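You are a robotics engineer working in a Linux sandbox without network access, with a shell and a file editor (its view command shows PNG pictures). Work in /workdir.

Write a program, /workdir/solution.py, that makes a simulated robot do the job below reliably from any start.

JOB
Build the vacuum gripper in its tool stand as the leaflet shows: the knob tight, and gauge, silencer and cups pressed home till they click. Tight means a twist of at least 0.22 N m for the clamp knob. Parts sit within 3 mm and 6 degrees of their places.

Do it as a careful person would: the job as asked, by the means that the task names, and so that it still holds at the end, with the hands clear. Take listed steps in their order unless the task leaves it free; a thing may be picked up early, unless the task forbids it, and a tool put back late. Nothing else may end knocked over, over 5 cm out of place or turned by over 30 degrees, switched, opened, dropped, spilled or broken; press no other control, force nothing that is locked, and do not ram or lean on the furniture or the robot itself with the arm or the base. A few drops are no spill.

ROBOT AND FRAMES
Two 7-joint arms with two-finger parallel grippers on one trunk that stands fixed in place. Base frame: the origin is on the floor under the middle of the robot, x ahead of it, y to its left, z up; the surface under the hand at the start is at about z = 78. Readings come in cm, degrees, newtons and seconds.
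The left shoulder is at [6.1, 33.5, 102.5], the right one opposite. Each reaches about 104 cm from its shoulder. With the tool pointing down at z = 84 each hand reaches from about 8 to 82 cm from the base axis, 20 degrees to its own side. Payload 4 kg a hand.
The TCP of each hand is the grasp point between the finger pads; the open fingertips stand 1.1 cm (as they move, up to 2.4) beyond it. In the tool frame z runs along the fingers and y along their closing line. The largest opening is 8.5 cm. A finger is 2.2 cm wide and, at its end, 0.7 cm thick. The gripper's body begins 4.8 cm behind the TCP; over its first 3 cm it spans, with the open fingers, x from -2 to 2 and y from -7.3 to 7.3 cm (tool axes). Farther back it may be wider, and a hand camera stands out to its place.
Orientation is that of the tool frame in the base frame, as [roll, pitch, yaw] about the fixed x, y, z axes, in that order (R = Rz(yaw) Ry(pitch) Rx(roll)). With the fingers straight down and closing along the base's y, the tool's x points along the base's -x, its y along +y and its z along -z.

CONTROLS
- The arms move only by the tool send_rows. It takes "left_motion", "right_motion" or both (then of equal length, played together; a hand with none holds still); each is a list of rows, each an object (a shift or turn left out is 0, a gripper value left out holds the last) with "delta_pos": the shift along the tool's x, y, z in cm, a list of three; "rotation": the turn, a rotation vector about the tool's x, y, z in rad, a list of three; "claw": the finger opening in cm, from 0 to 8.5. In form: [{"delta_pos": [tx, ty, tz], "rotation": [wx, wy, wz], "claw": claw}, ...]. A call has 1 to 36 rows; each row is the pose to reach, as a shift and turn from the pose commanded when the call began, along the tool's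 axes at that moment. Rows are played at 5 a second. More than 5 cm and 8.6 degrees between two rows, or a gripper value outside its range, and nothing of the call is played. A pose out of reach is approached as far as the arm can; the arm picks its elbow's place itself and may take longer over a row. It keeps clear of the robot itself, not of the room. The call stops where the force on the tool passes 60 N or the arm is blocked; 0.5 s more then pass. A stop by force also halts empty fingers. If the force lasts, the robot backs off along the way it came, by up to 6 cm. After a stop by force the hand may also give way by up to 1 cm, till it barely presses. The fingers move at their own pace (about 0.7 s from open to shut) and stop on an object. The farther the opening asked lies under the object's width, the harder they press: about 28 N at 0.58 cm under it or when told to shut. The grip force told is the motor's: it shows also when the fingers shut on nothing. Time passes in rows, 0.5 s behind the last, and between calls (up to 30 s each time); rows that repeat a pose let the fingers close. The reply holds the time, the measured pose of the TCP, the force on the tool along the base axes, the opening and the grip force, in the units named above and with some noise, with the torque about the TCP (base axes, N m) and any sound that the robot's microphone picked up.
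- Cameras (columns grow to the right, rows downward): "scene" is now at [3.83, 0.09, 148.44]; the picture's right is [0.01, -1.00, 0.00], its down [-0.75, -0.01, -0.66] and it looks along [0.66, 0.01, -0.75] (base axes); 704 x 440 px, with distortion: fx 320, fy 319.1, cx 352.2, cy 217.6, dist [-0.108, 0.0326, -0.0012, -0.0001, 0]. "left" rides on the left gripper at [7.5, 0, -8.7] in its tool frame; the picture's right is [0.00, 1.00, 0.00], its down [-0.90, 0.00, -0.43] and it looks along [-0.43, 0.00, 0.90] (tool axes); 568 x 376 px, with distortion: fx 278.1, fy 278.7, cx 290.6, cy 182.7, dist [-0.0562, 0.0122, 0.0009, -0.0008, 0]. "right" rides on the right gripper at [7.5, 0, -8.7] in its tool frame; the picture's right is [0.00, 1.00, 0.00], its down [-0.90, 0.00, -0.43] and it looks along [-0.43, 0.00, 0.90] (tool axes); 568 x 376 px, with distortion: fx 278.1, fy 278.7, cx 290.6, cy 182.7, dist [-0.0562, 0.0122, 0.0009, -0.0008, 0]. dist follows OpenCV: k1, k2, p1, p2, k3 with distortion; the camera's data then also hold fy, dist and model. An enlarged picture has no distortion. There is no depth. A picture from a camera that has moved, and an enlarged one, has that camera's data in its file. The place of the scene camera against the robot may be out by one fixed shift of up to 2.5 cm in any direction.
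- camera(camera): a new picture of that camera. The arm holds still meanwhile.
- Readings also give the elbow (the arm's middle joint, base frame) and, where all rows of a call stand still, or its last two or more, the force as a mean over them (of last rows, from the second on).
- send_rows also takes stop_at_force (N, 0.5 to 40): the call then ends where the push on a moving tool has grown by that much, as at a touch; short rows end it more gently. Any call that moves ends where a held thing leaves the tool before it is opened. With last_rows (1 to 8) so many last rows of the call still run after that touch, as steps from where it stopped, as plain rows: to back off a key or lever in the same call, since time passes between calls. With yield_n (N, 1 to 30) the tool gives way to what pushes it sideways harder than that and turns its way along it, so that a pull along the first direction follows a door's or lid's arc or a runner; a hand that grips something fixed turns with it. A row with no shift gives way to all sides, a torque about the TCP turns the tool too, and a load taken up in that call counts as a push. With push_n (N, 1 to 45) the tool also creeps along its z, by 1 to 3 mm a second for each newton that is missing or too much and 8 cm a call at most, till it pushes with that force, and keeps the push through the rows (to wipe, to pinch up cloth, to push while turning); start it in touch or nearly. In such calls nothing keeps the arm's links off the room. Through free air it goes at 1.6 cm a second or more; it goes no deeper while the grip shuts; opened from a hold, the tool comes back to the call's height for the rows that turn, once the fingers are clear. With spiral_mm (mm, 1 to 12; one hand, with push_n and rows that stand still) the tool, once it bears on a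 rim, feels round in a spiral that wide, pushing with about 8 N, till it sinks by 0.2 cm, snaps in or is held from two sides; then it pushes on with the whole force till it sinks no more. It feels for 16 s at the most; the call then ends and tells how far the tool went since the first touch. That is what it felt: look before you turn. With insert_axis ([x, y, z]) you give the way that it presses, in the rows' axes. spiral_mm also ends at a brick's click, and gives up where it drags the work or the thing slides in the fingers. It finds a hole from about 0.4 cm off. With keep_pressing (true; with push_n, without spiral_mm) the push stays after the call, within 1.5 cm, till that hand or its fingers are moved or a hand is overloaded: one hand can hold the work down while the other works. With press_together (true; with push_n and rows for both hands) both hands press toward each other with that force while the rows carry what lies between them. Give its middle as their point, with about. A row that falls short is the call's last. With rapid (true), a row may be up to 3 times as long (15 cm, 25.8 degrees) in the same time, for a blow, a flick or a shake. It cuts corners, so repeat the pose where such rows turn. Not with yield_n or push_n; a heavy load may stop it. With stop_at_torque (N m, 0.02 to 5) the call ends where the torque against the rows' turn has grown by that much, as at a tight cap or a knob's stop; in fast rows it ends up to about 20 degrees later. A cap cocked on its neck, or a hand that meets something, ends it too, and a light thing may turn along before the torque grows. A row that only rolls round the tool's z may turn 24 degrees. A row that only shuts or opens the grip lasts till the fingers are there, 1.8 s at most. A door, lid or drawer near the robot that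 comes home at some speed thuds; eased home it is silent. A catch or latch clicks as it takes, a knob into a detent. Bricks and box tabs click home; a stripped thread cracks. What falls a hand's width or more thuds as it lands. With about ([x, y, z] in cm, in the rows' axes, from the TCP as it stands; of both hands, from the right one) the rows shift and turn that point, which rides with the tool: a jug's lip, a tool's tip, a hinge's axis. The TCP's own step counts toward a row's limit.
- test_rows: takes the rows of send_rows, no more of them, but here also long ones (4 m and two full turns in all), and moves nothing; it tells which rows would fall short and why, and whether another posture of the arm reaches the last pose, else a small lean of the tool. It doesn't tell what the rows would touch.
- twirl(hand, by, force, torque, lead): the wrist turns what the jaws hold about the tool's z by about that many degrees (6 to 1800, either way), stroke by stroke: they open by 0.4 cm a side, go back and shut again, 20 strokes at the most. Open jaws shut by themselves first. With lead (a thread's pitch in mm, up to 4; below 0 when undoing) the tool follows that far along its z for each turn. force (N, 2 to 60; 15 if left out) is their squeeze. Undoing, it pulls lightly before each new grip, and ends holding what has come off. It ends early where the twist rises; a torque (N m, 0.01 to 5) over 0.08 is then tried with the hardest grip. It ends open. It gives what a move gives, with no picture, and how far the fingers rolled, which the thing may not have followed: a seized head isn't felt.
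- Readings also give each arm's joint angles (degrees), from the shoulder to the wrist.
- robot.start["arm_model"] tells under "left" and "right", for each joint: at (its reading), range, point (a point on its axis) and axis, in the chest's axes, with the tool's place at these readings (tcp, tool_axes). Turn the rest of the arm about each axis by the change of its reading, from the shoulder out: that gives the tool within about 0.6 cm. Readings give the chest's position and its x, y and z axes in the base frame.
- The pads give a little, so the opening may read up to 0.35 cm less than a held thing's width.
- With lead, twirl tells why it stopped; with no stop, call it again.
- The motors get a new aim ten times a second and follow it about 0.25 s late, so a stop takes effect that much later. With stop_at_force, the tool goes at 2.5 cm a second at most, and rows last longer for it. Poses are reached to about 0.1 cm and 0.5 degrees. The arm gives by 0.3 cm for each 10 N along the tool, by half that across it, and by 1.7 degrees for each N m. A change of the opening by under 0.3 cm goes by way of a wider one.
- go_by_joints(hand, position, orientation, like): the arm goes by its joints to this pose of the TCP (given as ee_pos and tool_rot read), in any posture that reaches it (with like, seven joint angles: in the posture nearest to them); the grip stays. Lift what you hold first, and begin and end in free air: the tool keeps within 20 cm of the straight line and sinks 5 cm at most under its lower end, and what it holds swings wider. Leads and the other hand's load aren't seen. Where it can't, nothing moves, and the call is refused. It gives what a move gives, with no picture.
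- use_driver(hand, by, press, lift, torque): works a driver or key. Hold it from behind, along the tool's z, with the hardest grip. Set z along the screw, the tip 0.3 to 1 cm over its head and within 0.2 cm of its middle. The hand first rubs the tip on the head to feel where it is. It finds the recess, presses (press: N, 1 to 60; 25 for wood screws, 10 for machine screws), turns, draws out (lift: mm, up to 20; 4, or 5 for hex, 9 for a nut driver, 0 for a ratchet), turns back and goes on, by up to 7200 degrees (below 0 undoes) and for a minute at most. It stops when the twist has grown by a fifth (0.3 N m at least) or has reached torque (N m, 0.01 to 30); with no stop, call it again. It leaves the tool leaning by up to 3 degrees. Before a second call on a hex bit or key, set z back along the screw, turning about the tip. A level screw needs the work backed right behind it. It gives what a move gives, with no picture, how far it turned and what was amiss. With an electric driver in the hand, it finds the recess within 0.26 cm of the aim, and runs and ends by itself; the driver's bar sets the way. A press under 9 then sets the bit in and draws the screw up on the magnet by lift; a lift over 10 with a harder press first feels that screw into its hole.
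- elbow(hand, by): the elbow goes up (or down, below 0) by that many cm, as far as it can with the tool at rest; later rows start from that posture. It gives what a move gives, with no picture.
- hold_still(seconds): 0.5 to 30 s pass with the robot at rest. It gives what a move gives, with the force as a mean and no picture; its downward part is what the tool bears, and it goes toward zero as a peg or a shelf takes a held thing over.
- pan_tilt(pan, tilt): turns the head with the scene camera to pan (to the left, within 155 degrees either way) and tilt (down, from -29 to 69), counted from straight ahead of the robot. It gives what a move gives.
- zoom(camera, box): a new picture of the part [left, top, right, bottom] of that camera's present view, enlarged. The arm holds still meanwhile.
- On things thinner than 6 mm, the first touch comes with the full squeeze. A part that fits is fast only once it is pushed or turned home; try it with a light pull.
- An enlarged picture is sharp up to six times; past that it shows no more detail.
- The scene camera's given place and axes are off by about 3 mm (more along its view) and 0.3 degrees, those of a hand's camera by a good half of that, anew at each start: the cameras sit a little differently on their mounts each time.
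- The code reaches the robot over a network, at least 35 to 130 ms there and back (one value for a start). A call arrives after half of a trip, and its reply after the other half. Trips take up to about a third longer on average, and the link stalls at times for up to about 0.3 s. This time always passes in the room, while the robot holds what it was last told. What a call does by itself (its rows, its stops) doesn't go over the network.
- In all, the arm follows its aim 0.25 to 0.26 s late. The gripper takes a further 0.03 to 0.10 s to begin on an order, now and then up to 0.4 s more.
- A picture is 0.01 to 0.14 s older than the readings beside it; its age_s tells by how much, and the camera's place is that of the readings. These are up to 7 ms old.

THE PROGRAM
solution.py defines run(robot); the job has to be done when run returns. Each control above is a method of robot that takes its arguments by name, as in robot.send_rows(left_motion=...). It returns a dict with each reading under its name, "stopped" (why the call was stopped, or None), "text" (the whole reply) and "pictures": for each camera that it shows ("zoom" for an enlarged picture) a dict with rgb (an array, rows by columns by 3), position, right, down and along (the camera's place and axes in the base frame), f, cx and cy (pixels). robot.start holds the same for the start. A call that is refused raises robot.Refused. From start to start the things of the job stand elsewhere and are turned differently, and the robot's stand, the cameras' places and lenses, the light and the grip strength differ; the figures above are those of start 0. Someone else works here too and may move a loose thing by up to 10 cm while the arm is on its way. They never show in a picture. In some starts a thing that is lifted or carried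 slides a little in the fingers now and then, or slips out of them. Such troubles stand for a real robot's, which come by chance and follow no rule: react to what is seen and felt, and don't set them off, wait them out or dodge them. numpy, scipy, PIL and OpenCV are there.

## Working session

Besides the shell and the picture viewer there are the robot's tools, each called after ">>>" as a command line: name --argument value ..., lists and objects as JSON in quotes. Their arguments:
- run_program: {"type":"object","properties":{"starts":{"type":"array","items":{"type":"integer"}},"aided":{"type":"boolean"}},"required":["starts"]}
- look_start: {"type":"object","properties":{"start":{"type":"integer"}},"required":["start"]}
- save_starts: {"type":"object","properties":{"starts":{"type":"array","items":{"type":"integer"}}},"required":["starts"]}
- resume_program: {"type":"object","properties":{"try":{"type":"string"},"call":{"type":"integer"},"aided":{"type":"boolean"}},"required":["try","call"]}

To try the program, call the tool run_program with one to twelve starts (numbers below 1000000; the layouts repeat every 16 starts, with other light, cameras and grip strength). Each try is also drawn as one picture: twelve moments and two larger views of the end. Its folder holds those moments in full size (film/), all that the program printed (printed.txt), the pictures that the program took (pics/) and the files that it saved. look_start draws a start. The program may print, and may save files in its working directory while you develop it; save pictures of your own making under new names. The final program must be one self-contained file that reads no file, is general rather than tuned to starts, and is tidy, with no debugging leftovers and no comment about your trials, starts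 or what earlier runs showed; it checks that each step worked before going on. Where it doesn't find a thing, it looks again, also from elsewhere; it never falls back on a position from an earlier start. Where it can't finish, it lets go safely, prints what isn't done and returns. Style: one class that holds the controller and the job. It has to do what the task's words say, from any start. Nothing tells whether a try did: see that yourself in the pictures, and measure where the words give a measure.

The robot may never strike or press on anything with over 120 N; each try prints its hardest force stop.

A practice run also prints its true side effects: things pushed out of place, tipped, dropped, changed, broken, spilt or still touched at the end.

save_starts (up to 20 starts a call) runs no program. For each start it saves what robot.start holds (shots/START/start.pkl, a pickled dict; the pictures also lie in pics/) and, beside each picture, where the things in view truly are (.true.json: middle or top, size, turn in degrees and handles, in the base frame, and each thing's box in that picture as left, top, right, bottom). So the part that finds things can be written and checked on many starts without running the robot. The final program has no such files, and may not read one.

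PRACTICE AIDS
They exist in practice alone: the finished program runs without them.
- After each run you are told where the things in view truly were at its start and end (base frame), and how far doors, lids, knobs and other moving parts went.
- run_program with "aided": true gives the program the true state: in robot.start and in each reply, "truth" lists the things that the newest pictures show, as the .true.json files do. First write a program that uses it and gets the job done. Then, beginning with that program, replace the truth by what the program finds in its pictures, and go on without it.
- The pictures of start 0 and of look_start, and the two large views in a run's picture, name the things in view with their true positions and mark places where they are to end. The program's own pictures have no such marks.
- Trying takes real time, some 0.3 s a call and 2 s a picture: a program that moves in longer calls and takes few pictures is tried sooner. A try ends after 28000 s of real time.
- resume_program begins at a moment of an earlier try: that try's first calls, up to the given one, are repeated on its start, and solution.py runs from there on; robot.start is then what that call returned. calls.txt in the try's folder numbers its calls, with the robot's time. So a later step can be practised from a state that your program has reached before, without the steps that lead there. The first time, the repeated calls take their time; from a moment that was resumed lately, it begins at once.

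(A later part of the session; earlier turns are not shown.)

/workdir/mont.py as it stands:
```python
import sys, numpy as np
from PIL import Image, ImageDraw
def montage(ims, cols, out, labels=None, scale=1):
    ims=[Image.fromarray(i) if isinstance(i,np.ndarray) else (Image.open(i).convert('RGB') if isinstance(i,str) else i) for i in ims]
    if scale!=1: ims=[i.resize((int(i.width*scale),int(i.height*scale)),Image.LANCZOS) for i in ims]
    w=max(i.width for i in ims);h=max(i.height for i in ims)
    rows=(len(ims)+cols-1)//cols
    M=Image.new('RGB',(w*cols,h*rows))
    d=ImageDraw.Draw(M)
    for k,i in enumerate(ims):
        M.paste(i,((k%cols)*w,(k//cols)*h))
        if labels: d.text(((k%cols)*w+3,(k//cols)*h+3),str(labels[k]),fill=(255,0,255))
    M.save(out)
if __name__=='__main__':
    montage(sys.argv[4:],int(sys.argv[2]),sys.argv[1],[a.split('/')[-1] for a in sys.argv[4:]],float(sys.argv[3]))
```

```bash
cd /workdir/dev; cat p0_head.py p1_shapes.py p2_parts.py p2b_table.py
```

```text
"""Builds the vacuum gripper in its tool stand, step by step as the leaflet shows.

Lengths are in cm, angles in degrees, and poses are 4 x 4 matrices. Every part has a small solid
model. The models serve to find the parts in the hand cameras' pictures, to measure them to a
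fraction of a millimetre, and to keep the hands clear of them.
"""
from functools import lru_cache
from types import SimpleNamespace as Bag

import cv2
import numpy as np
from scipy.spatial import ConvexHull, cKDTree
from scipy.spatial.transform import Rotation

# --------------------------------------------------------------------------------------- poses

UP = np.array([0.0, 0.0, 1.0])


def pose(shift=(0, 0, 0), turn=(0, 0, 0)):
    """The pose with this shift and this rotation vector."""
    out = np.eye(4)
    out[:3, :3] = cv2.Rodrigues(np.radians(np.asarray(turn, float)))[0]
    out[:3, 3] = shift
    return out


def inverse(a):
    out = np.eye(4)
    out[:3, :3] = a[:3, :3].T
    out[:3, 3] = -a[:3, :3].T @ a[:3, 3]
    return out


def carry(a, points):
    return np.asarray(points, float) @ a[:3, :3].T + a[:3, 3]


def shifted(a, shift):
    out = a.copy()
    out[:3, 3] += shift
    return out


def turn_of(a):
    return Rotation.from_matrix(a[:3, :3]).as_rotvec(degrees=True)


def unit(v):
    return v / np.maximum(np.linalg.norm(v, axis=-1, keepdims=True), 1e-9)


def angle(u, v):
    return float(np.degrees(np.arccos(np.clip(unit(u) @ unit(v), -1, 1))))


def wrap(degrees):
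    return (degrees + 180) % 360 - 180


def swing(u, v):
    """The shortest turn that brings direction u to direction v."""
    axis = np.cross(u, v)
    return pose(turn=unit(axis if np.linalg.norm(axis) > 1e-9 else np.array([1.0, 0, 0])) * angle(u, v))


def heading(a):
    return float(np.degrees(np.arctan2(a[1, 0], a[0, 0])))


# -------------------------------------------------------------------------------------- shapes


def circle(radius, z, at=(0, 0), count=24):
    a = (np.arange(count) + 0.5) * 2 * np.pi / count
    return np.c_[at[0] + radius * np.cos(a), at[1] + radius * np.sin(a), np.full(count, z)]


def ring(radius, z, at=(0, 0), faces=((0, 0), (0, 0))):
    """A round edge. Each row holds a point, its tangent, the length that it stands for and, for an edge
    that shows only as an outline, the normals of its two faces (given here as outward and upward part)."""
    count = int(np.clip(radius * 40, 16, 72))
    points = circle(radius, z, at, count)
    outward = unit(points - [at[0], at[1], z])
    normals = [out * outward + up * UP for out, up in faces]
    return Bag(edges=np.c_[points, np.cross(UP, outward), np.full(count, 2 * np.pi * radius / count), *normals])


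def line(a, b):
    a, b = np.array(a, float), np.array(b, float)
    length = np.linalg.norm(b - a)
    count = int(np.clip(length * 5, 3, 36))
    points = a + np.outer((np.arange(count) + 0.5) / count, b - a)
    return np.c_[points, np.tile((b - a) / length, (count, 1)), np.full(count, length / count), np.zeros((count, 6))]


def frame(xs, ys, z):
    """The four edges of a level rectangle."""
    c = [(xs[0], ys[0], z), (xs[1], ys[0], z), (xs[1], ys[1], z), (xs[0], ys[1], z)]
    return Bag(edges=np.vstack([line(c[i - 1], c[i]) for i in range(4)]))


def corners(xs, ys, zs):
    return np.array([(x, y, z) for x in xs for y in ys for z in zs], float)


def brick(colour, xs, ys, zs):
    uprights = [line((x, y, zs[0]), (x, y, zs[1])) for x in xs for y in ys]
    edges = np.vstack([frame(xs, ys, z).edges for z in zs] + uprights)
    return Bag(colour=colour, corners=corners(xs, ys, zs), edges=edges)


def turned(colour, profile, at=(0, 0), rims=()):
    """A convex body of revolution from (radius, z) pairs; rims lists the pairs that are sharp edges."""
    flanks = [(*at, *a, *b) for a, b in zip(profile, profile[1:])]
    faces = [(0, -1)] + [(z1 - z0, r0 - r1) for _, _, r0, z0, r1, z1 in flanks] + [(0, 1)]
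    rings = [ring(r, z, at) if i in rims else ring(r, z, at, faces[i:i + 2]) for i, (r, z) in enumerate(profile)]
    return Bag(colour=colour, corners=np.vstack([circle(r, z, at) for r, z in profile]), flanks=flanks,
               edges=np.vstack([r.edges for r in rings]))


def plain(colour, points):
    """A convex body that hides and blocks, but whose edges are not looked for."""
    return Bag(colour=colour, corners=np.asarray(points, float))


def paint(colour, points):
    return Bag(colour=colour, spots=np.asarray(points, float))


def planes_of(points):
    equations = ConvexHull(points).equations
    return equations[np.unique(equations.round(4), axis=0, return_index=True)[1]]


def skin_of(points, spacing):
    """Evenly strewn points on the hull of a convex body."""
    triangles = points[ConvexHull(points).simplices]
    sides = triangles[:, 1:] - triangles[:, :1]
    areas = np.cumsum(np.linalg.norm(np.cross(sides[:, 0], sides[:, 1]), axis=1) / 2)
    count = max(int(areas[-1] / spacing ** 2), 8)
    which = np.searchsorted(areas, (np.arange(count) + 0.5) * areas[-1] / count)
    uv = np.outer(np.arange(1, count + 1), [0.7548777, 0.5698403]) % 1
    uv = np.where(uv.sum(1, keepdims=True) > 1, 1 - uv, uv)
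    return triangles[which, 0] + np.einsum('nk,nkd->nd', uv, sides[which])


def shape(*pieces):
    """Joins bodies, edges and paint into one model."""
    bodies = [p for p in pieces if hasattr(p, 'corners')]
    hulls = [planes_of(b.corners) for b in bodies]
    skins = [(b.colour, skin_of(b.corners, 0.4)) for b in bodies]
    spots = skins + [(p.colour, p.spots) for p in pieces if hasattr(p, 'spots')]
    spots = [(colour, points) for colour, points in spots if colour]
    every = np.vstack([b.corners for b in bodies])
    middle = (every.min(0) + every.max(0)) / 2
    return Bag(planes=np.vstack(hulls), first=np.cumsum([0] + [len(h) for h in hulls[:-1]]),
               edges=np.vstack([getattr(p, 'edges', np.zeros((0, 13))) for p in pieces]),
               flanks=np.array([f for p in pieces for f in getattr(p, 'flanks', [])]).reshape(-1, 6),
               spots=np.vstack([points for _, points in spots] + [np.zeros((0, 3))]),
               colours=np.array([colour for colour, points in spots for _ in points]),
               skin=np.vstack([points for _, points in skins] + [every[ConvexHull(every).vertices]]),
               corners=every, middle=middle, radius=np.linalg.norm(every - middle, axis=1).max(),
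               top=every[:, 2].max())


def distance(model, points):
    """About how far the points (in the model's frame) are from it; below 0 inside."""
    heights = points @ model.planes[:, :3].T + model.planes[:, 3]
    return np.maximum.reduceat(heights, model.first, axis=1).min(1)


def hidden(model, eye, points, margin=-0.015):
    """Which points the model, grown by the margin, hides from the eye (all in the model's frame)."""
    normals = model.planes[:, :3].astype(np.float32)
    room = (margin - model.planes[:, 3] - normals @ eye).astype(np.float32)
    rate = (points - eye).astype(np.float32) @ normals.T
    share = room / np.where(np.abs(rate) < 1e-7, 1e-7, rate)
    enter = np.maximum.reduceat(np.where(rate < 0, share, 0), model.first, axis=1)
    leave = np.minimum.reduceat(np.where(rate >= 0, share, 1), model.first, axis=1)
    return (np.maximum(enter, 0) < np.minimum(leave, 1)).any(1)


def edges_from(model, eye):
    """The model's edges and outlines that can be seen from the eye."""
    rays = model.edges[:, :3] - eye
    found = [model.edges[(rays * model.edges[:, 7:10]).sum(1) * (rays * model.edges[:, 10:]).sum(1) <= 0]]
    for x, y, r0, z0, r1, z1 in model.flanks:
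        out, up = z1 - z0, r0 - r1
        cosine = (out * r0 - up * (eye[2] - z0)) / (out * np.hypot(eye[0] - x, eye[1] - y) + 1e-9)
        if abs(cosine) < 1:
            for a in np.arctan2(eye[1] - y, eye[0] - x) + np.arccos(cosine) * np.array([-1, 1]):
                found.append(line(*[(x + r * np.cos(a), y + r * np.sin(a), z) for r, z in ((r0, z0), (r1, z1))]))
    edges = np.vstack(found)
    return edges[~hidden(model, eye, edges[:, :3])]


MOUNT = pose((7.5, 0, -8.7), (0, -25.5, 0)) @ pose(turn=(0, 0, 90))


def pin(at, radius, tip, foot, neck, top):
    return turned('steel', [(radius, foot), (radius, neck), (tip, top)], at, rims=[0, 2])


def stem():
    return turned('steel', [(0.36, 0), (0.475, 0.2), (0.475, 1.0)])


def nipples():
    return [pin((x, 0), 0.42, 0.22, 1.4, 3.8, 4.2) for x in (-7.2, 7.2)]


MODELS = {
    'stand': shape(
        brick('dark', (-8.5, 8.5), (-5.5, 5.5), (0, 1.6)),
        frame((-7.5, 7.5), (-5.0, -4.2), 1.6), frame((-2.43, 2.43), (-1.82, 1.82), 1.6)),
    'flange': shape(
        plain('', corners((-2.0, 2.0), (-1.4, 1.4), (0, 0.8))),
        turned('steel', [(2.8, 0.8), (2.8, 1.4)], rims=[0, 1]), pin((0, 0), 0.4, 0.3, 1.4, 6.6, 6.8),
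        *[pin((x, 0), 0.25, 0.12, 1.4, 2.0, 2.3) for x in (-1.9, 1.9)]),
    'block': shape(
        brick('blue', (-7.2, 7.2), (-1.7, 1.7), (0, 2.4)), ring(0.455, 2.4),
        *[ring(0.3, 2.4, (x, 0)) for x in (-1.9, 1.9)],
        *[ring(r, 2.4, (x, 0)) for x in (-5.6, 5.6) for r in (0.58, 1.36)],
        *[pin((x, x), 0.22, 0.09, 2.4, 2.82, 3.08) for x in (-1.28, 1.28)]),
    'black': shape(
        brick('dark', (-8.5, -1.15), (-1.1, 1.1), (0, 1.4)), brick('dark', (1.15, 8.5), (-1.1, 1.1), (0, 1.4)),
        brick('dark', (-1.15, 1.15), (-1.1, 1.1), (0, 0.7)), ring(0.46, 0.7),
        *[ring(0.28, 1.4, (x, 0)) for x in (-1.81, 1.81)], *nipples()),
    'orange': shape(
        brick('orange', (-8.5, -1.15), (-1.1, 1.1), (0, 1.4)), brick('orange', (1.15, 8.5), (-1.1, 1.1), (0, 1.4)),
        brick('orange', (-1.15, 1.15), (-1.1, 1.1), (0.7, 1.4)), ring(0.46, 1.4), *nipples()),
    'knob': shape(
        turned('red', [(0.9, 0), (0.9, 0.5)]),
        turned('red', [(1.69, 0.5), (1.69, 1.84), (1.64, 1.9)], rims=[2]), ring(0.435, 1.9)),
    'gauge': shape(
        stem(), plain('brass', np.vstack([circle(0.72, 1.0), circle(0.72, 2.6)])),
        turned('white', [(1.595, 2.6), (1.595, 3.95)], rims=[1]), ring(0.17, 3.99)),
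    'silencer': shape(
        stem(), plain('brass', np.vstack([circle(0.85, 1.0), circle(0.85, 1.55)])),
        turned('brass', [(0.885, 1.55), (0.885, 3.8), (0.8, 4.0), (0.6, 4.15)])),
    'sleeve': shape(
        turned('brass', [(0.84, 0), (0.895, 0.06), (0.895, 1.74), (0.84, 1.8)], rims=[0, 3]),
        ring(0.475, 1.8), ring(0.475, 0)),
    'cup': shape(
        turned('green', [(0.88, 0), (0.88, 0.8)]),
        turned('green', [(0.88, 0.8), (1.35, 1.1), (1.35, 1.26), (1.0, 1.5)], rims=[1]),
        turned('green', [(1.0, 1.5), (1.45, 1.8), (1.45, 1.95), (1.1, 2.2)], rims=[1]),
        turned('green', [(1.1, 2.2), (1.647, 2.7)], rims=[1])),
}


def fingertip(width):
    """How far the fingertips stand beyond the TCP at this opening."""
    return np.sqrt(5.715 ** 2 - (width / 2 - 0.55) ** 2) - 3.28


@lru_cache(maxsize=None)
def hand_model(width, with_camera=True):
    """The fingers, gripper body, wrist and camera in the tool frame."""
    inner, tip = width / 2, fingertip(width)
    pad = corners((-1.12, 1.12), (inner, inner + 0.75), (tip - 3.8, tip))
    back = np.vstack([corners((-0.75, 0.75), (inner + 0.7, inner + 1.3), (tip - 0.55,)),
                      corners((-0.75, 0.75), (inner + 0.7, inner + 1.6), (tip - 3.8,))])
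    links = np.vstack([corners((-1.4, 1.4), (inner + 0.1, inner + 1.6), (tip - 3.9,)),
                       corners((-1.4, 1.4), (inner + 3.2,), (tip - 4.6,)),
                       corners((-1.95, 1.95), (0.5, 5.8 + 0.18 * width), (-6.5, -10.0))])
    bodies = [p * [1, side, 1] for p in (pad, back, links) for side in (-1, 1)]
    bodies.append(corners((-2.0, 2.0), (-3.0, 3.0), (-10.0, -4.8)))
    if with_camera:
        bodies += [np.vstack([circle(3.9, -10.5, count=12), circle(4.8, -14, count=12), circle(4.8, -33, count=12)]),
                   carry(MOUNT, corners((-2.2, 2.2), (-2.2, 2.2), (-3.2, 0.2))),
                   corners((2.0, 7.4), (-4.8, 4.8), (-17.5, -12.0))]
    return shape(*[plain('', b) for b in bodies])


def part(name, colour, count=1, tips=(0,), alike=None):
    return Bag(name=name, colour=colour, count=count, tips=tips, alike=alike)


PARTS = {
    'stand': part('tool stand', 'dark', alike=2),
    'flange': part('tool flange', 'steel', tips=(0, 115), alike=2),
    'block': part('ejector block', 'blue', alike=2),
    'black': part('black cross arm', 'dark', alike=2),
    'orange': part('orange cross arm', 'orange', alike=2),
    'knob': part('clamp knob', 'red', tips=(0, 180, 90)),
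    'gauge': part('vacuum gauge', 'white', tips=(0, 65, 180)),
    'silencer': part('silencer', 'brass', tips=(0, 90)),
    'sleeve': part('spacer sleeve', 'brass', 4, tips=(0, 90)),
    'cup': part('suction cup', 'green', 4, tips=(0, 180, 76)),
}
for k, p in PARTS.items(): p.model = MODELS[k]; p.kind = k
```

```bash
cd /workdir/dev; cat p3_fit.py p4_stereo.py p4b_find.py
```

```text
# ------------------------------------------------------------------------------------ pictures


def view_of(picture):
    """A picture without distortion, with its camera and its colour gradients."""
    axes = Rotation.from_matrix(np.c_[picture['right'], picture['down'], picture['along']])
    image = cv2.GaussianBlur(picture['rgb'].astype(np.float32), (0, 0), 0.8)
    slopes = [cv2.Scharr(image, -1, 1, 0) / 32, cv2.Scharr(image, -1, 0, 1) / 32]
    return Bag(pose=pose(picture['position'], axes.as_rotvec(degrees=True)), f=picture['f'], image=image,
               centre=np.array([picture['cx'], picture['cy']]), size=np.array(image.shape[1::-1]), slopes=slopes,
               grain=1.5 * float(np.median(np.linalg.norm(slopes[0][::4, ::4], axis=2))), blockers=[], tints={})


def project(view, points):
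    local = carry(inverse(view.pose), points)
    return view.centre + view.f * local[..., :2] / np.maximum(local[..., 2:], 0.1)


def sample(image, pixels):
    """The image's values at an (n, m, 2) array of pixels; 0 outside of it."""
    return cv2.remap(image, pixels.astype(np.float32), None, cv2.INTER_LINEAR)


def in_sight(view, points, blockers):
    """Which points are in the picture and behind none of the blockers, given as (model, pose)."""
    pixels = project(view, points)
    seen = ((pixels > 4) & (pixels < view.size - 5)).all(1)
    for model, place in view.blockers + blockers:
        back = inverse(place)
        eye, local = carry(back, view.pose[:3, 3]), carry(back, points)
        rays = unit(local - eye)
        near = seen & (np.linalg.norm(np.cross(rays, model.middle - eye), axis=1) < model.radius + 0.1)
        if near.any():
            seen[near] = ~hidden(model, eye, local[near], 0.0)
    return seen


def visible_edges(model, place, view, blockers):
    edges = edges_from(model, carry(inverse(place), view.pose[:3, 3]))
    return edges[in_sight(view, carry(place, edges[:, :3]), blockers)]


def match_edges(edges, place, view, reach):
    """Seeks each edge point within reach (cm) across its edge. Gives the offsets found (cm), their
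    weights, and the direction in space along which each offset lies."""
    points = carry(place, edges[:, :3])
    tangents = edges[:, 3:6] @ place[:3, :3].T
    pixels = project(view, points)
    along = project(view, points + 0.01 * tangents) - pixels
    across = unit(along) @ np.array([[0, 1], [-1, 0]])
    local = carry(inverse(view.pose), points)
    scale = view.f / local[:, 2]
    span = max(reach * scale.mean(), 1.6)
    steps = np.arange(-np.ceil(2 * span) - 1, np.ceil(2 * span) + 2) / 2
    slopes = [sample(image, pixels[:, None] + steps[:, None] * across[:, None]) for image in view.slopes]
    a, b = across[:, :1, None], across[:, 1:, None]
    strength = np.linalg.norm(slopes[0] * a + slopes[1] * b, axis=2)
    aslant = np.linalg.norm(slopes[1] * a - slopes[0] * b, axis=2)
    low, mid, high = strength[:, :-2], strength[:, 1:-1], strength[:, 2:]
    clear = np.maximum(mid - 1.5 * aslant[:, 1:-1] - view.grain, 0)
    merit = (mid >= low) * (mid > high) * clear / (clear + 4)
    rows = np.arange(len(edges))
    best = (merit * np.exp(-(steps[1:-1] / span) ** 2)).argmax(1)
    low, mid, high = low[rows, best], mid[rows, best], high[rows, best]
    offset = steps[best + 1] + 0.25 * (high - low) / np.maximum(2 * mid - low - high, 1e-6)
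    ways = np.c_[across, -(across * local[:, :2]).sum(1) / local[:, 2]] @ view.pose[:3, :3].T
    length = edges[:, 6] * np.linalg.norm(along, axis=1) / (0.01 * scale)
    return Bag(points=points, ways=ways, offset=offset / scale, merit=merit[rows, best], length=length,
               span=span / scale.mean(), pixel=1 / scale.mean())


def equations(match, about):
    """Weighted linear equations of the match for a small shift and turn (radians) in the frame about."""
    ways = match.ways @ about[:3, :3]
    rows = np.c_[ways, np.cross(carry(inverse(about), match.points), ways)]
    trust = match.merit * match.length / (1 + (match.offset / (0.35 * match.span)) ** 2) ** 2
    weight = np.sqrt(trust) / (0.004 + 0.5 * match.pixel)
    return rows * weight[:, None], match.offset * weight


def agreement(matches):
    """The share of the edges' length that was found where the model has it."""
    found = sum((m.length * np.minimum(m.merit * 3, 1) * (np.abs(m.offset) < 0.015 + m.pixel)).sum() for m in matches)
    return found / max(sum(m.length.sum() for m in matches), 3.0)


def fit(model, place, views, slack, blockers=(), reach=0.3):
    """Moves the model till its edges lie on the pictures' edges. slack holds how far the given pose may
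    be off: three shifts and three turns about the model's middle, along the model's axes."""
    centre = pose(model.middle)
    stiffness = 1 / np.r_[slack[:3], np.radians(slack[3:])]
    first = place
    for level in np.geomspace(reach, 0.03, 4):
        edges = [visible_edges(model, place, view, list(blockers)) for view in views]
        for _ in range(3):
            matches = [match_edges(e, place, v, level) for e, v in zip(edges, views) if len(e)]
            back = inverse(place @ centre) @ first @ centre
            system = [equations(m, place @ centre) for m in matches]
            system.append((np.diag(stiffness), stiffness * np.r_[back[:3, 3], np.radians(turn_of(back))]))
            step = np.linalg.lstsq(*[np.concatenate(s) for s in zip(*system)], rcond=None)[0]
            place = place @ centre @ pose(step[:3], np.degrees(step[3:])) @ inverse(centre)
    return place, agreement(matches)


def fit_mount(model, place, views, mount):
    """Fits a thing's pose and the camera's mount on the hand together, from views at several hand poses."""
    stiffness = 1 / np.r_[5, 5, 1, np.radians([0.1, 0.1, 20]), 0.15, 0.15, 0.15, np.radians([0.2, 0.2, 0.2])]
    first = place
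    for level in np.repeat(np.geomspace(0.6, 0.04, 6), 3):
        system, matches = [], []
        for view in views:
            view.pose = view.tool @ mount
            edges = visible_edges(model, place, view, [])
            if len(edges):
                matches.append(match_edges(edges, place, view, level))
                rows, offsets = equations(matches[-1], place)
                system.append((np.c_[rows, -equations(matches[-1], view.pose)[0]], offsets))
        backs = inverse(place) @ first, inverse(mount) @ MOUNT
        back = np.concatenate([np.r_[b[:3, 3], np.radians(turn_of(b))] for b in backs])
        system.append((np.diag(stiffness), stiffness * back))
        step = np.linalg.lstsq(*[np.concatenate(s) for s in zip(*system)], rcond=None)[0]
        place, mount = place @ pose(step[:3], np.degrees(step[3:6])), mount @ pose(step[6:9], np.degrees(step[9:]))
    return place, mount, [agreement([m]) for m in matches]


def rays_of(view, pixels):
    """The directions in which the camera sees these pixels."""
    return np.concatenate([(pixels - view.centre) / view.f, np.ones_like(pixels[..., :1])], -1) @ view.pose[:3, :3].T


def on_level(view, pixels, z):
    """The points at height z that the camera sees at these pixels."""
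    rays = rays_of(view, np.asarray(pixels, float))
    return view.pose[:3, 3] + rays * ((z - view.pose[2, 3]) / np.minimum(rays[..., 2], -0.1))[..., None]


def free_pixels(view):
    """1 where the view shows no part of the hand and is not at its border, else 0."""
    coarse = np.stack(np.meshgrid(*[np.arange(0, s, 4.0) for s in view.size]), -1)
    (model, tool), = view.blockers
    eye = carry(inverse(tool), view.pose[:3, 3])
    covered = hidden(model, eye, eye + 30 * rays_of(view, coarse.reshape(-1, 2)) @ tool[:3, :3], 0.3)
    free = cv2.resize(1 - covered.reshape(coarse.shape[:2]).astype(np.float32), tuple(view.size)) > 0.99
    return cv2.erode(free.astype(np.float32), np.ones((5, 5)), borderValue=0)


def relief(first, others, floor):
    """Points in space on the edges that the first view shows, found by sweeping a level plane upward
    till the other views agree with it."""
    def smooth(image):
        return cv2.GaussianBlur(image, (0, 0), 2.0)

    def detail(view):
        log = np.log(view.image + 20)
        fine = log - cv2.GaussianBlur(log, (0, 0), 2.5)
        return np.dstack([fine / np.sqrt(smooth((fine ** 2).sum(2)) + 0.01 ** 2)[..., None], view.free])

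    own, details = detail(first), [detail(view) for view in others]
    above = first.pose[2, 3] - floor
    base = max(np.linalg.norm(view.pose[:3, 3] - first.pose[:3, 3]) for view in others)
    heights = first.pose[2, 3] - 1 / np.arange(1 / (above + 1.5), 1 / (0.5 * above), 1 / (first.f * base))
    box = np.array([[0, 0], [1, 0], [1, 0.5], [0, 0.5]]) * first.size
    textured = (smooth((own[..., :3] ** 2).sum(2)) > 0.7) & (first.free > 0)
    textured &= np.hypot(*[np.linalg.norm(s, axis=2) for s in first.slopes]) > 4 + first.grain
    costs = np.ones((len(heights), textured.sum()), np.float32)
    for cost, z in zip(costs, heights):
        total, count = 0.1, 0.1
        for view, image in zip(others, details):
            warp = cv2.getPerspectiveTransform(*np.float32([project(view, on_level(first, box, z)), box]))
            error = cv2.warpPerspective(image, warp, tuple(first.size)) - own
            valid = error[..., 3][textured] > -0.01
            total += valid * smooth(cv2.transform(error * error, np.ones((1, 4))))[textured]
            count += valid
        cost[:] = total / count
    best = costs[1:-1].argmin(0) + 1
    low, mid, high = [np.take_along_axis(costs, (best + i)[None], 0)[0] for i in (-1, 0, 1)]
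    rival = np.where(np.abs(np.arange(len(heights))[:, None] - best) > 3, costs, 9).min(0)
    z = np.interp(best + (low - high) / np.maximum(2 * (low + high - 2 * mid), 1e-6), np.arange(len(heights)), heights)
    sure = (mid < 0.28) & (rival > 2 * mid + 0.05)
    return on_level(first, np.argwhere(textured)[sure, ::-1], z[sure])


# Ranges of hue, saturation and brightness, for a picture in which the table looks like TABLE_COLOUR.
TABLE_COLOUR = np.array([1.17, 1.0, 0.8])
TINTS = {'dark': ((-60, 0, 0), (300, 0.24, 135)), 'blue': ((190, 0.3, 40), (235, 1, 400)),
         'orange': ((11, 0.45, 90), (28, 1, 400)), 'red': ((-15, 0.3, 60), (12, 1, 400)),
         'green': ((118, 0.25, 40), (170, 1, 400)), 'brass': ((27, 0.43, 50), (58, 1, 400)),
         'white': ((-60, 0, 120), (300, 0.2, 400)), 'steel': ((-60, 0, 90), (300, 0.2, 400))}
GRID, LEVELS = 1 / 7, np.arange(0.5, 4.6, 0.5)


def tint(view, colour):
    """1 where the view has this colour, else 0."""
    if colour not in view.tints:
        hsv = cv2.cvtColor(view.image * view.balance, cv2.COLOR_RGB2HSV)
        hsv[..., 0] = (hsv[..., 0] + 60) % 360 - 60
        view.tints[colour] = (cv2.inRange(hsv, *np.array(TINTS[colour], float)) > 0).astype(np.float32)
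    return view.tints[colour]


def colour_share(model, place, views):
    """The share of the model's visible surface that has its colour in the views."""
    hits = [np.zeros(1)]
    for view in views:
        points = carry(place, model.spots)
        seen = in_sight(view, points, []) & ~hidden(model, carry(inverse(place), view.pose[:3, 3]), model.spots)
        for colour in set(model.colours[seen]):
            hits.append(sample(tint(view, colour), project(view, points[seen & (model.colours == colour)])[None])[0])
    return float(np.concatenate(hits).mean())


def from_above(chart, view, image, z):
    """The view's image of the plane at height z, drawn on the chart's grid."""
    pixels = np.array([[0, 0], [1, 0], [1, 0.5], [0, 0.5]]) * view.size
    cells = (on_level(view, pixels, z)[:, :2] - chart.origin) / GRID
    return cv2.warpPerspective(image, cv2.getPerspectiveTransform(*np.float32([pixels, cells])), chart.size)


def chart_of(views, points, floor):
    """A map of the table around the raised points. For each of several heights it holds how the edges
    run that the views show there, as cosine and sine of the doubled angle."""
    origin = points[:, :2].min(0) - 16
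    size = tuple(((points[:, :2].max(0) + 16 - origin) / GRID).astype(int))
    chart = Bag(origin=origin, size=size, views=views, floor=floor, lines=[])
    empty = np.ones(size[::-1], np.uint8)
    empty[tuple(((points[:, :2] - origin) / GRID).astype(int).T[::-1])] = 0
    chart.away = cv2.distanceTransform(empty, cv2.DIST_L2, 3) * GRID
    for z in floor + LEVELS:
        total, count = 0, 0.3
        for view in views:
            image, free = from_above(chart, view, view.image, z), from_above(chart, view, view.free, z) > 0.99
            dx, dy = cv2.Scharr(image, -1, 1, 0) / 32, cv2.Scharr(image, -1, 0, 1) / 32
            xx, yy, xy = [cv2.transform(p, np.ones((1, 3))) for p in (dx * dx, dy * dy, dx * dy)]
            total += np.dstack([xx - yy, 2 * xy]) * (free / (xx + yy + (4 + view.grain) ** 2))[..., None]
            count += free.astype(np.float32)[..., None]
        chart.lines.append(cv2.GaussianBlur(total / count, (0, 0), 0.7))
    chart.lines = np.array(chart.lines).reshape(-1, 2)
    return chart


def resting(model, turn):
    """The model's pose when, turned like this, it lies on the plane z = 0 with its middle over the origin."""
    place = pose(turn=turn)
    return shifted(place, -np.r_[carry(place, model.middle)[:2], carry(place, model.corners)[:, 2].min()])


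def spread(items, count, weights=None):
    """So many of the items, evenly picked."""
    sums = np.cumsum(np.ones(len(items)) if weights is None else weights)
    return items[np.searchsorted(sums, (np.arange(count) + 0.5) * sums[-1] / count)]


def proposals(chart, part, rest, yaws):
    """Where on the chart the part might lie in this resting pose, as (merit, pose), the best first."""
    model, (width, height) = part.model, chart.size
    eye = carry(inverse(rest), 100 * UP)
    edges = edges_from(model, eye)
    along = edges[:, 3:6] @ rest[:3, :3].T
    along = spread(np.c_[carry(rest, edges[:, :3]), along], 90, edges[:, 6] * np.hypot(*along[:, :2].T))
    level = np.abs(along[:, 2:3] + 0.2 - LEVELS).argmin(1) * width * height
    spots = spread(carry(rest, model.spots[(model.colours == part.colour) & ~hidden(model, eye, model.spots)]), 20)
    z = chart.floor + 0.2 + spots[:, 2].mean()
    colour = sum(from_above(chart, v, tint(v, part.colour) * v.free, z) for v in chart.views)
    colour /= sum(from_above(chart, v, v.free, z) for v in chart.views) + 0.1
    gate = (cv2.GaussianBlur(colour, (0, 0), 0.8 / GRID) > 0.15) & (chart.away < 0.3 * model.radius + 1.2)
    if model.radius > 5:
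        gate[1::2] = gate[:, 1::2] = False
    cells, merits, turns = np.flatnonzero(gate), np.zeros(width * height), np.zeros(width * height)
    for yaw in yaws:
        turn = pose(turn=(0, 0, yaw))
        steps = [np.rint(carry(turn, p)[:, :2] / GRID).astype(int) @ [1, width] for p in (along[:, :3], spots)]
        share = colour.ravel()[cells[:, None] + steps[1]].mean(1)
        kept, share = cells[share > 0.25], share[share > 0.25]
        doubled = 2 * (np.arctan2(along[:, 4], along[:, 3]) + np.radians(yaw))
        wanted = -np.c_[np.cos(doubled), np.sin(doubled)].astype(np.float32) / len(doubled)
        merit = np.tensordot(chart.lines[kept[:, None] + steps[0] + level], wanted) * np.minimum(0.4 + share, 1)
        better = merit > merits[kept]
        merits[kept[better]], turns[kept[better]] = merit[better], yaw
    peaks = np.flatnonzero((merits > 0.12) & (merits == cv2.dilate(merits.reshape(height, -1), np.ones((13, 13))).ravel()))
    return [(merits[i], pose((*(chart.origin + GRID * np.array([i % width, i // width])), chart.floor + 0.2),
                             (0, 0, turns[i])) @ rest) for i in peaks[np.argsort(-merits[peaks])]]
```

```bash
cd /workdir/dev; cat p5_arm.py e9.py util.py
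```

```text
# ----------------------------------------------------------------------------------------- arms

DOWN = np.diag([-1.0, 1.0, -1.0, 1.0])
SIDE = {'left': 1, 'right': -1}
UPPER_ARM, FOREARM, WRIST = 42.1, 31.5, 31.0
LONGEST_SPAN = 72.7


def hand_pose(at, yaw, lean=(0, 0, 0)):
    """A tool pose from its place, its yaw when pointing down (0: camera toward the robot) and its lean."""
    return pose(at, lean) @ pose(turn=(0, 0, yaw)) @ DOWN


def hand_terms(tool):
    """The reverse of hand_pose, as one vector: place, yaw, lean."""
    lean = swing(-UP, tool[:3, 2])
    return np.r_[tool[:3, 3], heading(inverse(lean) @ tool @ DOWN), turn_of(lean)]


def between(a, b, step=4.5, spin=0):
    """Poses from a (left out) to b; spin adds so many whole turns of the wrist."""
    start, change = hand_terms(a), hand_terms(b) - hand_terms(a)
    change[3] = wrap(change[3]) + 360 * spin
    count = int(max(np.linalg.norm(change[:3]) / step, np.hypot(change[3], np.linalg.norm(change[4:])) / 7.8)) + 1
    return [hand_pose(t[:3], t[3], t[4:]) for t in start + np.outer(np.arange(1, count + 1) / count, change)]


def row(origin, goal):
    step = inverse(origin) @ goal
    return {'delta_pos': step[:3, 3].tolist(), 'rotation': np.radians(turn_of(step)).tolist()}


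def posture(hand, tools):
    """The arm for these tool poses with its elbow at the highest: the span from shoulder to wrist, the
    normal of the arm's plane, the wrist's bend and the last joint's angle."""
    tools = np.asarray(tools)
    axis, across = tools[..., :3, 2], tools[..., :3, 1]
    wrist = tools[..., :3, 3] - WRIST * axis - hand.shoulder
    span, normal = np.linalg.norm(wrist, axis=-1), unit(np.cross(UP, wrist))
    cosine = np.clip((span ** 2 + FOREARM ** 2 - UPPER_ARM ** 2) / (2 * span * FOREARM), -1, 1)[..., None]
    forearm = unit(wrist) * cosine + np.cross(normal, unit(wrist)) * np.sqrt(1 - cosine ** 2)
    hinge = np.cross(forearm, axis)
    roll = np.arctan2(SIDE[hand.name] * (np.cross(hinge, across) * axis).sum(-1), (hinge * across).sum(-1))
    return Bag(span=span, normal=normal, bend=np.degrees(np.arccos((forearm * axis).sum(-1).clip(-1, 1))),
               roll=wrap(np.degrees(roll) + 180))


def within_reach(hand, tool, pivot=None):
    """The tool pose, leaned about the pivot toward the shoulder as far as the arm's length asks."""
    pivot = pose(tool[:3, 3] if pivot is None else pivot)
    lean = pivot @ pose(turn=-0.5 * unit(np.cross(UP, pivot[:3, 3] - hand.shoulder))) @ inverse(pivot)
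    for _ in range(100):
        if posture(hand, tool).span > LONGEST_SPAN:
            tool = lean @ tool
    return tool


def gap(model, place, points, limit):
    """How far the nearest of the points is from the model, up to the limit."""
    box = carry(place, model.corners)
    near = points[((points > box.min(0) - limit) & (points < box.max(0) + limit)).all(1)]
    return distance(model, carry(inverse(place), near)).min(initial=limit)


class Trouble(Exception):
    """A step did not work out."""


class Unreachable(Trouble):
    """The arm cannot follow a path."""


class Dropped(Trouble):
    """A part is no longer between the fingers."""


class GripperBuilder:
    """Drives the two arms through the job."""

    def __init__(self, robot):
        self.robot = robot
        self.state = robot.start
        self.hands = []
        for name in SIDE:
            shoulder = np.add(self.state['chest position'], self.state['arm_model'][name]['point'][1])
            hand = Bag(name=name, shoulder=shoulder, mount=MOUNT, calibrated=False, parked=False, samples=1,
                       width=8.5, load=None, grip=None, views=[])
            hand.aim = self.tool(hand)
            self.hands.append(hand)
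        self.floor = 78.0
        self.things = []
        self.clutter = np.zeros((0, 3))
        self.heard = ''

    # ---- readings and moves

    def ask(self, control, **arguments):
        reply = getattr(self.robot, control)(**arguments)
        if 'left_ee_pos' in reply:
            self.state = reply
        return reply

    def reading(self, hand, name):
        return np.array(self.state[f'{hand.name}_{name}'], float)

    def tool(self, hand):
        turn = Rotation.from_euler('xyz', self.reading(hand, 'tool_rot'), degrees=True)
        return pose(self.reading(hand, 'ee_pos'), turn.as_rotvec(degrees=True))

    def resync(self, hand):
        """Estimates the commanded pose from the measured one and from how far the arm gives."""
        tool = self.tool(hand)
        force = self.reading(hand, 'contact_force') @ tool[:3, :3]
        give = -force * [0.015, 0.015, 0.038] if np.linalg.norm(force) > 3 else np.zeros(3)
        hand.aim, hand.samples = tool @ pose(give), 0

    def play(self, hand, poses, width=None, **options):
        """Sends the poses as rows. Gives the reason if the call was stopped."""
        poses = list(poses)
        while poses:
            rows = [row(hand.aim, p) for p in poses[:36]]
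            count = next((i for i, r in enumerate(rows) if np.linalg.norm(r['rotation']) > 2.9), len(rows))
            if width is not None:
                hand.width = float(np.clip(width, 0, 8.5))
                rows[0]['claw'] = hand.width
            reply = self.ask('send_rows', **{f'{hand.name}_motion': rows[:count]}, **options)
            hand.aim, poses = poses[count - 1], poses[count:]
            error = inverse(hand.aim) @ self.tool(hand)
            astray = np.linalg.norm(error[:3, 3]) > 0.5 or np.linalg.norm(turn_of(error)) > 1.5
            if reply['stopped'] or astray or 'push_n' in options:
                self.resync(hand)
            elif np.linalg.norm(self.reading(hand, 'contact_force')) < 3:
                hand.samples = min(hand.samples + 1, 6)
                hand.aim = hand.aim @ pose(error[:3, 3] / hand.samples, turn_of(error) / hand.samples)
            if reply['stopped']:
                return reply['stopped']
        return None

    def move(self, hand, goal, step=4.5, width=None, **options):
        return self.play(hand, between(hand.aim, goal, step) + [goal], width, **options)

    def set_fingers(self, hand, width):
        self.play(hand, [hand.aim], width)

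    def can_follow(self, hand, poses):
        """Asks the robot whether the arm can pass through these poses."""
        picks = np.unique(np.linspace(0, len(poses) - 1, min(len(poses), 30)).round().astype(int))
        try:
            reply = self.ask('test_rows', **{f'{hand.name}_motion': [row(hand.aim, poses[i]) for i in picks]})
        except self.robot.Refused:
            return False
        return 'fall short' not in reply['text']

    def go_by_joints(self, hand, goal):
        """Brings the arm through free air to the goal, in its plain posture with the elbow up."""
        arm = posture(hand, goal)
        azimuth = np.degrees(np.arctan2(-arm.normal[0], arm.normal[1]))
        self.ask('go_by_joints', hand=hand.name, position=goal[:3, 3].tolist(),
                 orientation=Rotation.from_matrix(goal[:3, :3]).as_euler('xyz', degrees=True).tolist(),
                 like=[float(a) for a in (-SIDE[hand.name] * azimuth, 20, 0, 80, 0, arm.bend, arm.roll)])
        self.resync(hand)

    def raise_elbow(self, hand):
        if abs((self.reading(hand, 'elbow') - hand.shoulder) @ posture(hand, hand.aim).normal) > 7:
            self.ask('elbow', hand=hand.name, by=25)

    # ---- travel

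    def obstacles(self, *left_out):
        """Points on everything that stands on the table."""
        things = [t for t in self.things if not any(t is other for other in left_out)]
        return np.vstack([self.clutter] + [carry(t.pose, t.model.skin) for t in things])

    def room(self, hand, tool, width, points, limit):
        """How far the hand and its load are from the points and from the table, up to the limit."""
        bodies = [(hand_model(round(width, 1)), tool)]
        if hand.load:
            bodies.append((hand.load.model, tool @ hand.grip))
        return min(min(gap(model, place, points, limit), carry(place, model.corners)[:, 2].min() - self.floor)
                   for model, place in bodies)

    def route(self, hand, goal, height, pull):
        """Up to the height, back by pull, across with the turn that keeps the last joint in its range,
        and down to the goal. Gives the rising, the level and the sinking poses."""
        tops = [shifted(p, (0, 0, height - p[2, 3])) for p in (hand.aim, goal)]
        a, d = [within_reach(hand, p) for p in tops]
        b, c = [within_reach(hand, shifted(p, (-np.clip(p[0, 3] - 45, 0, pull), 0, 0))) for p in tops]
        rolls = np.r_[self.reading(hand, 'joint angles')[6], posture(hand, [b] + between(b, c) + [goal]).roll]
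        spin = SIDE[hand.name] * round(np.unwrap(rolls, period=360)[-1] / 360)
        return between(hand.aim, a, 3), between(a, b) + between(b, c, spin=spin) + between(c, d), between(d, goal, 3)

    def travel(self, hand, goal, width=None):
        """Goes to the goal by the lowest way that leaves room all round."""
        for other in self.hands:
            if other is not hand:
                self.park(other)
        self.follow(hand, goal, width)
        hand.parked = False

    def follow(self, hand, goal, width):
        self.raise_elbow(hand)
        points, best = self.obstacles(hand.load), None
        opening = float(self.reading(hand, 'width')) if width is None else width
        wanted = 1.6
        for rise, pull in ((0, 0), (2, 0), (4, 0), (7, 0), (4, 14), (8, 14), (12, 0), (12, 20), (18, 25)):
            up, level, down = self.route(hand, goal, max(hand.aim[2, 3], goal[2, 3]) + rise, pull)
            probes = [p for a, b in zip(up[-1:] + level, level) for p in between(a, b, 2.3)]
            room = min(self.room(hand, p, opening, points, wanted) for p in probes)
            if best is None or room > best[0] + 0.2:
                best = room, up + level + down + [goal]
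            if room >= wanted:
                break
        if not self.can_follow(hand, best[1]):
            raise Unreachable(f'the {hand.name} arm cannot reach {goal[:3, 3].round()}')
        stopped = self.play(hand, best[1], width)
        if hand.load and self.reading(hand, 'width') < 0.4:
            raise Dropped(f'the {hand.load.name} slipped out of the fingers')
        if stopped or np.linalg.norm(self.tool(hand)[:3, 3] - goal[:3, 3]) > 0.6:
            raise Unreachable(f'the {hand.name} hand did not arrive at {goal[:3, 3].round()}')

    def park(self, hand):
        """Takes the hand to its own side, out of the other one's way."""
        if not hand.parked:
            side = SIDE[hand.name]
            yaw = side * np.clip(205 - self.reading(hand, 'joint angles')[6], 70, 340)
            self.follow(hand, hand_pose((38, 47 * side, self.floor + 20), yaw), None)
            hand.parked = True

    # ---- pictures

    def look(self, hand, at=None, radius=None, box=None):
        """An enlarged picture by the hand's camera, of a ball around a point or of a box in its view."""
        camera = self.robot.start['pictures'][hand.name]
        size = np.array(camera['rgb'].shape[1::-1])
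        tool = self.tool(hand)
        if box is None:
            local = carry(inverse(tool @ hand.mount), at)
            middle = np.array([camera['cx'], camera['cy']]) + camera['f'] * local[:2] / local[2]
            half = size / 2 * np.clip(2 * camera['f'] * radius / local[2] / size[1], 1 / 6, 1)
            middle = np.clip(middle, half, size - half)
            box = np.r_[middle - half, middle + half] / np.tile(size, 2)
        picture = self.ask('zoom', camera=hand.name, box=(box * np.tile(size, 2)).tolist())['pictures']['zoom']
        view = view_of(picture)
        tool[:3, :3] = view.pose[:3, :3] @ MOUNT[:3, :3].T
        view.tool, view.pose = tool, tool @ hand.mount
        view.blockers = [(hand_model(round(float(self.reading(hand, 'width')), 1), False), tool)]
        return view


import pickle, time
def run(robot):
    np.set_printoptions(suppress=True)
    t0=time.time()
    s=GripperBuilder(robot); log=[]
    for hand in s.hands:
        side=SIDE[hand.name]
        s.go_by_joints(hand,hand_pose((38,47*side,104),70*side)); hand.parked=True
        log.append(dict(tag='J',j=s.reading(hand,'joint angles'),pred=posture(hand,hand.aim),t=s.state['clock']))
    for hand in s.hands:
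        side=SIDE[hand.name]
        for x,y,pitch in ((38,28,12),(44,20,12),(51,28,16),(58,20,20)):
            s.travel(hand,hand_pose((x,y*side,115),6*side,(0,-pitch,0)))
            log.append(dict(tag='J',j=s.reading(hand,'joint angles'),pred=posture(hand,hand.aim),t=s.state['clock']))
            for tag,box in (('zoom',(0.16,0,0.84,0.68)),('wide',(0,0,1,1))):
                pic={}
                ask=s.ask
                def spy(c,**a):
                    r=ask(c,**a); pic.update(r['pictures']['zoom']); return r
                s.ask=spy; v=s.look(hand,box=np.array(box)); s.ask=ask
                log.append(dict(tag=tag,hand=hand.name,pic=pic,tool=v.tool))
    for l in log:
        if 'pred' in l: l['pred']=vars(l['pred'])
    pickle.dump(log,open('survey.pkl','wb'))
    print('real',round(time.time()-t0),time.strftime('%X'))
import pickle, glob, sys, os
sys.path.insert(0,'/workdir')
from mont import montage
def load_src(*names):
    g={}
    exec(compile(''.join(open(f'/workdir/dev/{n}.py').read() for n in names),'src','exec'),g)
    return g
import numpy as np, cv2
from types import SimpleNamespace as Bag
def mkview(pic, corr=np.eye(4)):
    T=np.eye(4); R=np.c_[pic['right'],pic['down'],pic['along']]; u,_,v=np.linalg.svd(R); T[:3,:3]=u@v; T[:3,3]=pic['position']
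    img=cv2.GaussianBlur(pic['rgb'].astype(np.float32),(0,0),0.8)
    sl=[cv2.Scharr(img,-1,1,0)/32,cv2.Scharr(img,-1,0,1)/32]
    return Bag(raw=T,pose=T@corr,f=pic['f'],centre=np.array([pic['cx'],pic['cy']]),size=np.array(img.shape[1::-1]),rgb=pic['rgb'],slopes=sl,grain=1.0,blockers=[])
def overlay(g,model,place,view,blockers=(),crop=True,size=420,img=None):
    e=g['visible_edges'](model,place,view,list(blockers))
    px=g['project'](view,g['carry'](place,e[:,:3])) if len(e) else np.zeros((0,2))
    im=view.rgb if img is None else img
    allp=g['project'](view,g['carry'](place,model.corners))
    lo=np.clip(allp.min(0)-15,0,view.size-20).astype(int); hi=np.clip(allp.max(0)+15,lo+20,view.size).astype(int)
    if not crop: lo=np.array([0,0]); hi=view.size
    k=size/max(hi-lo)
    im=cv2.resize(np.ascontiguousarray(im[lo[1]:hi[1],lo[0]:hi[0]]),None,fx=k,fy=k,interpolation=cv2.INTER_CUBIC)
    for p in (px-lo+0.5)*k-0.5: cv2.circle(im,(int(p[0]*16),int(p[1]*16)),14,(255,0,255),-1,cv2.LINE_AA,4)
    return im
import json
def kind_of(name): return name.split()[-1] if 'arm' not in name else name.split()[0]
def truth_of(n): return [dict(t,kind=kind_of(t['name'])) for t in json.load(open(f'/workdir/shots/{n%16}/pics/000_scene.true.json'))['things']]
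def survey_views(g,run,tag='zoom'):
    out={'left':[],'right':[]}
    for s in pickle.load(open(run+'/survey.pkl','rb')):
        if s['tag']==tag:
            v=g['view_of'](s['pic']); v.tool=s['tool']; v.pose=v.tool@g['MOUNT']; v.blockers=[(g['hand_model'](8.5,False),v.tool)]; v.rgb=s['pic']['rgb']
            out[s['hand']].append(v)
    return out
RUNS=sorted(glob.glob('/workdir/runs/01[12]_start*'))
```

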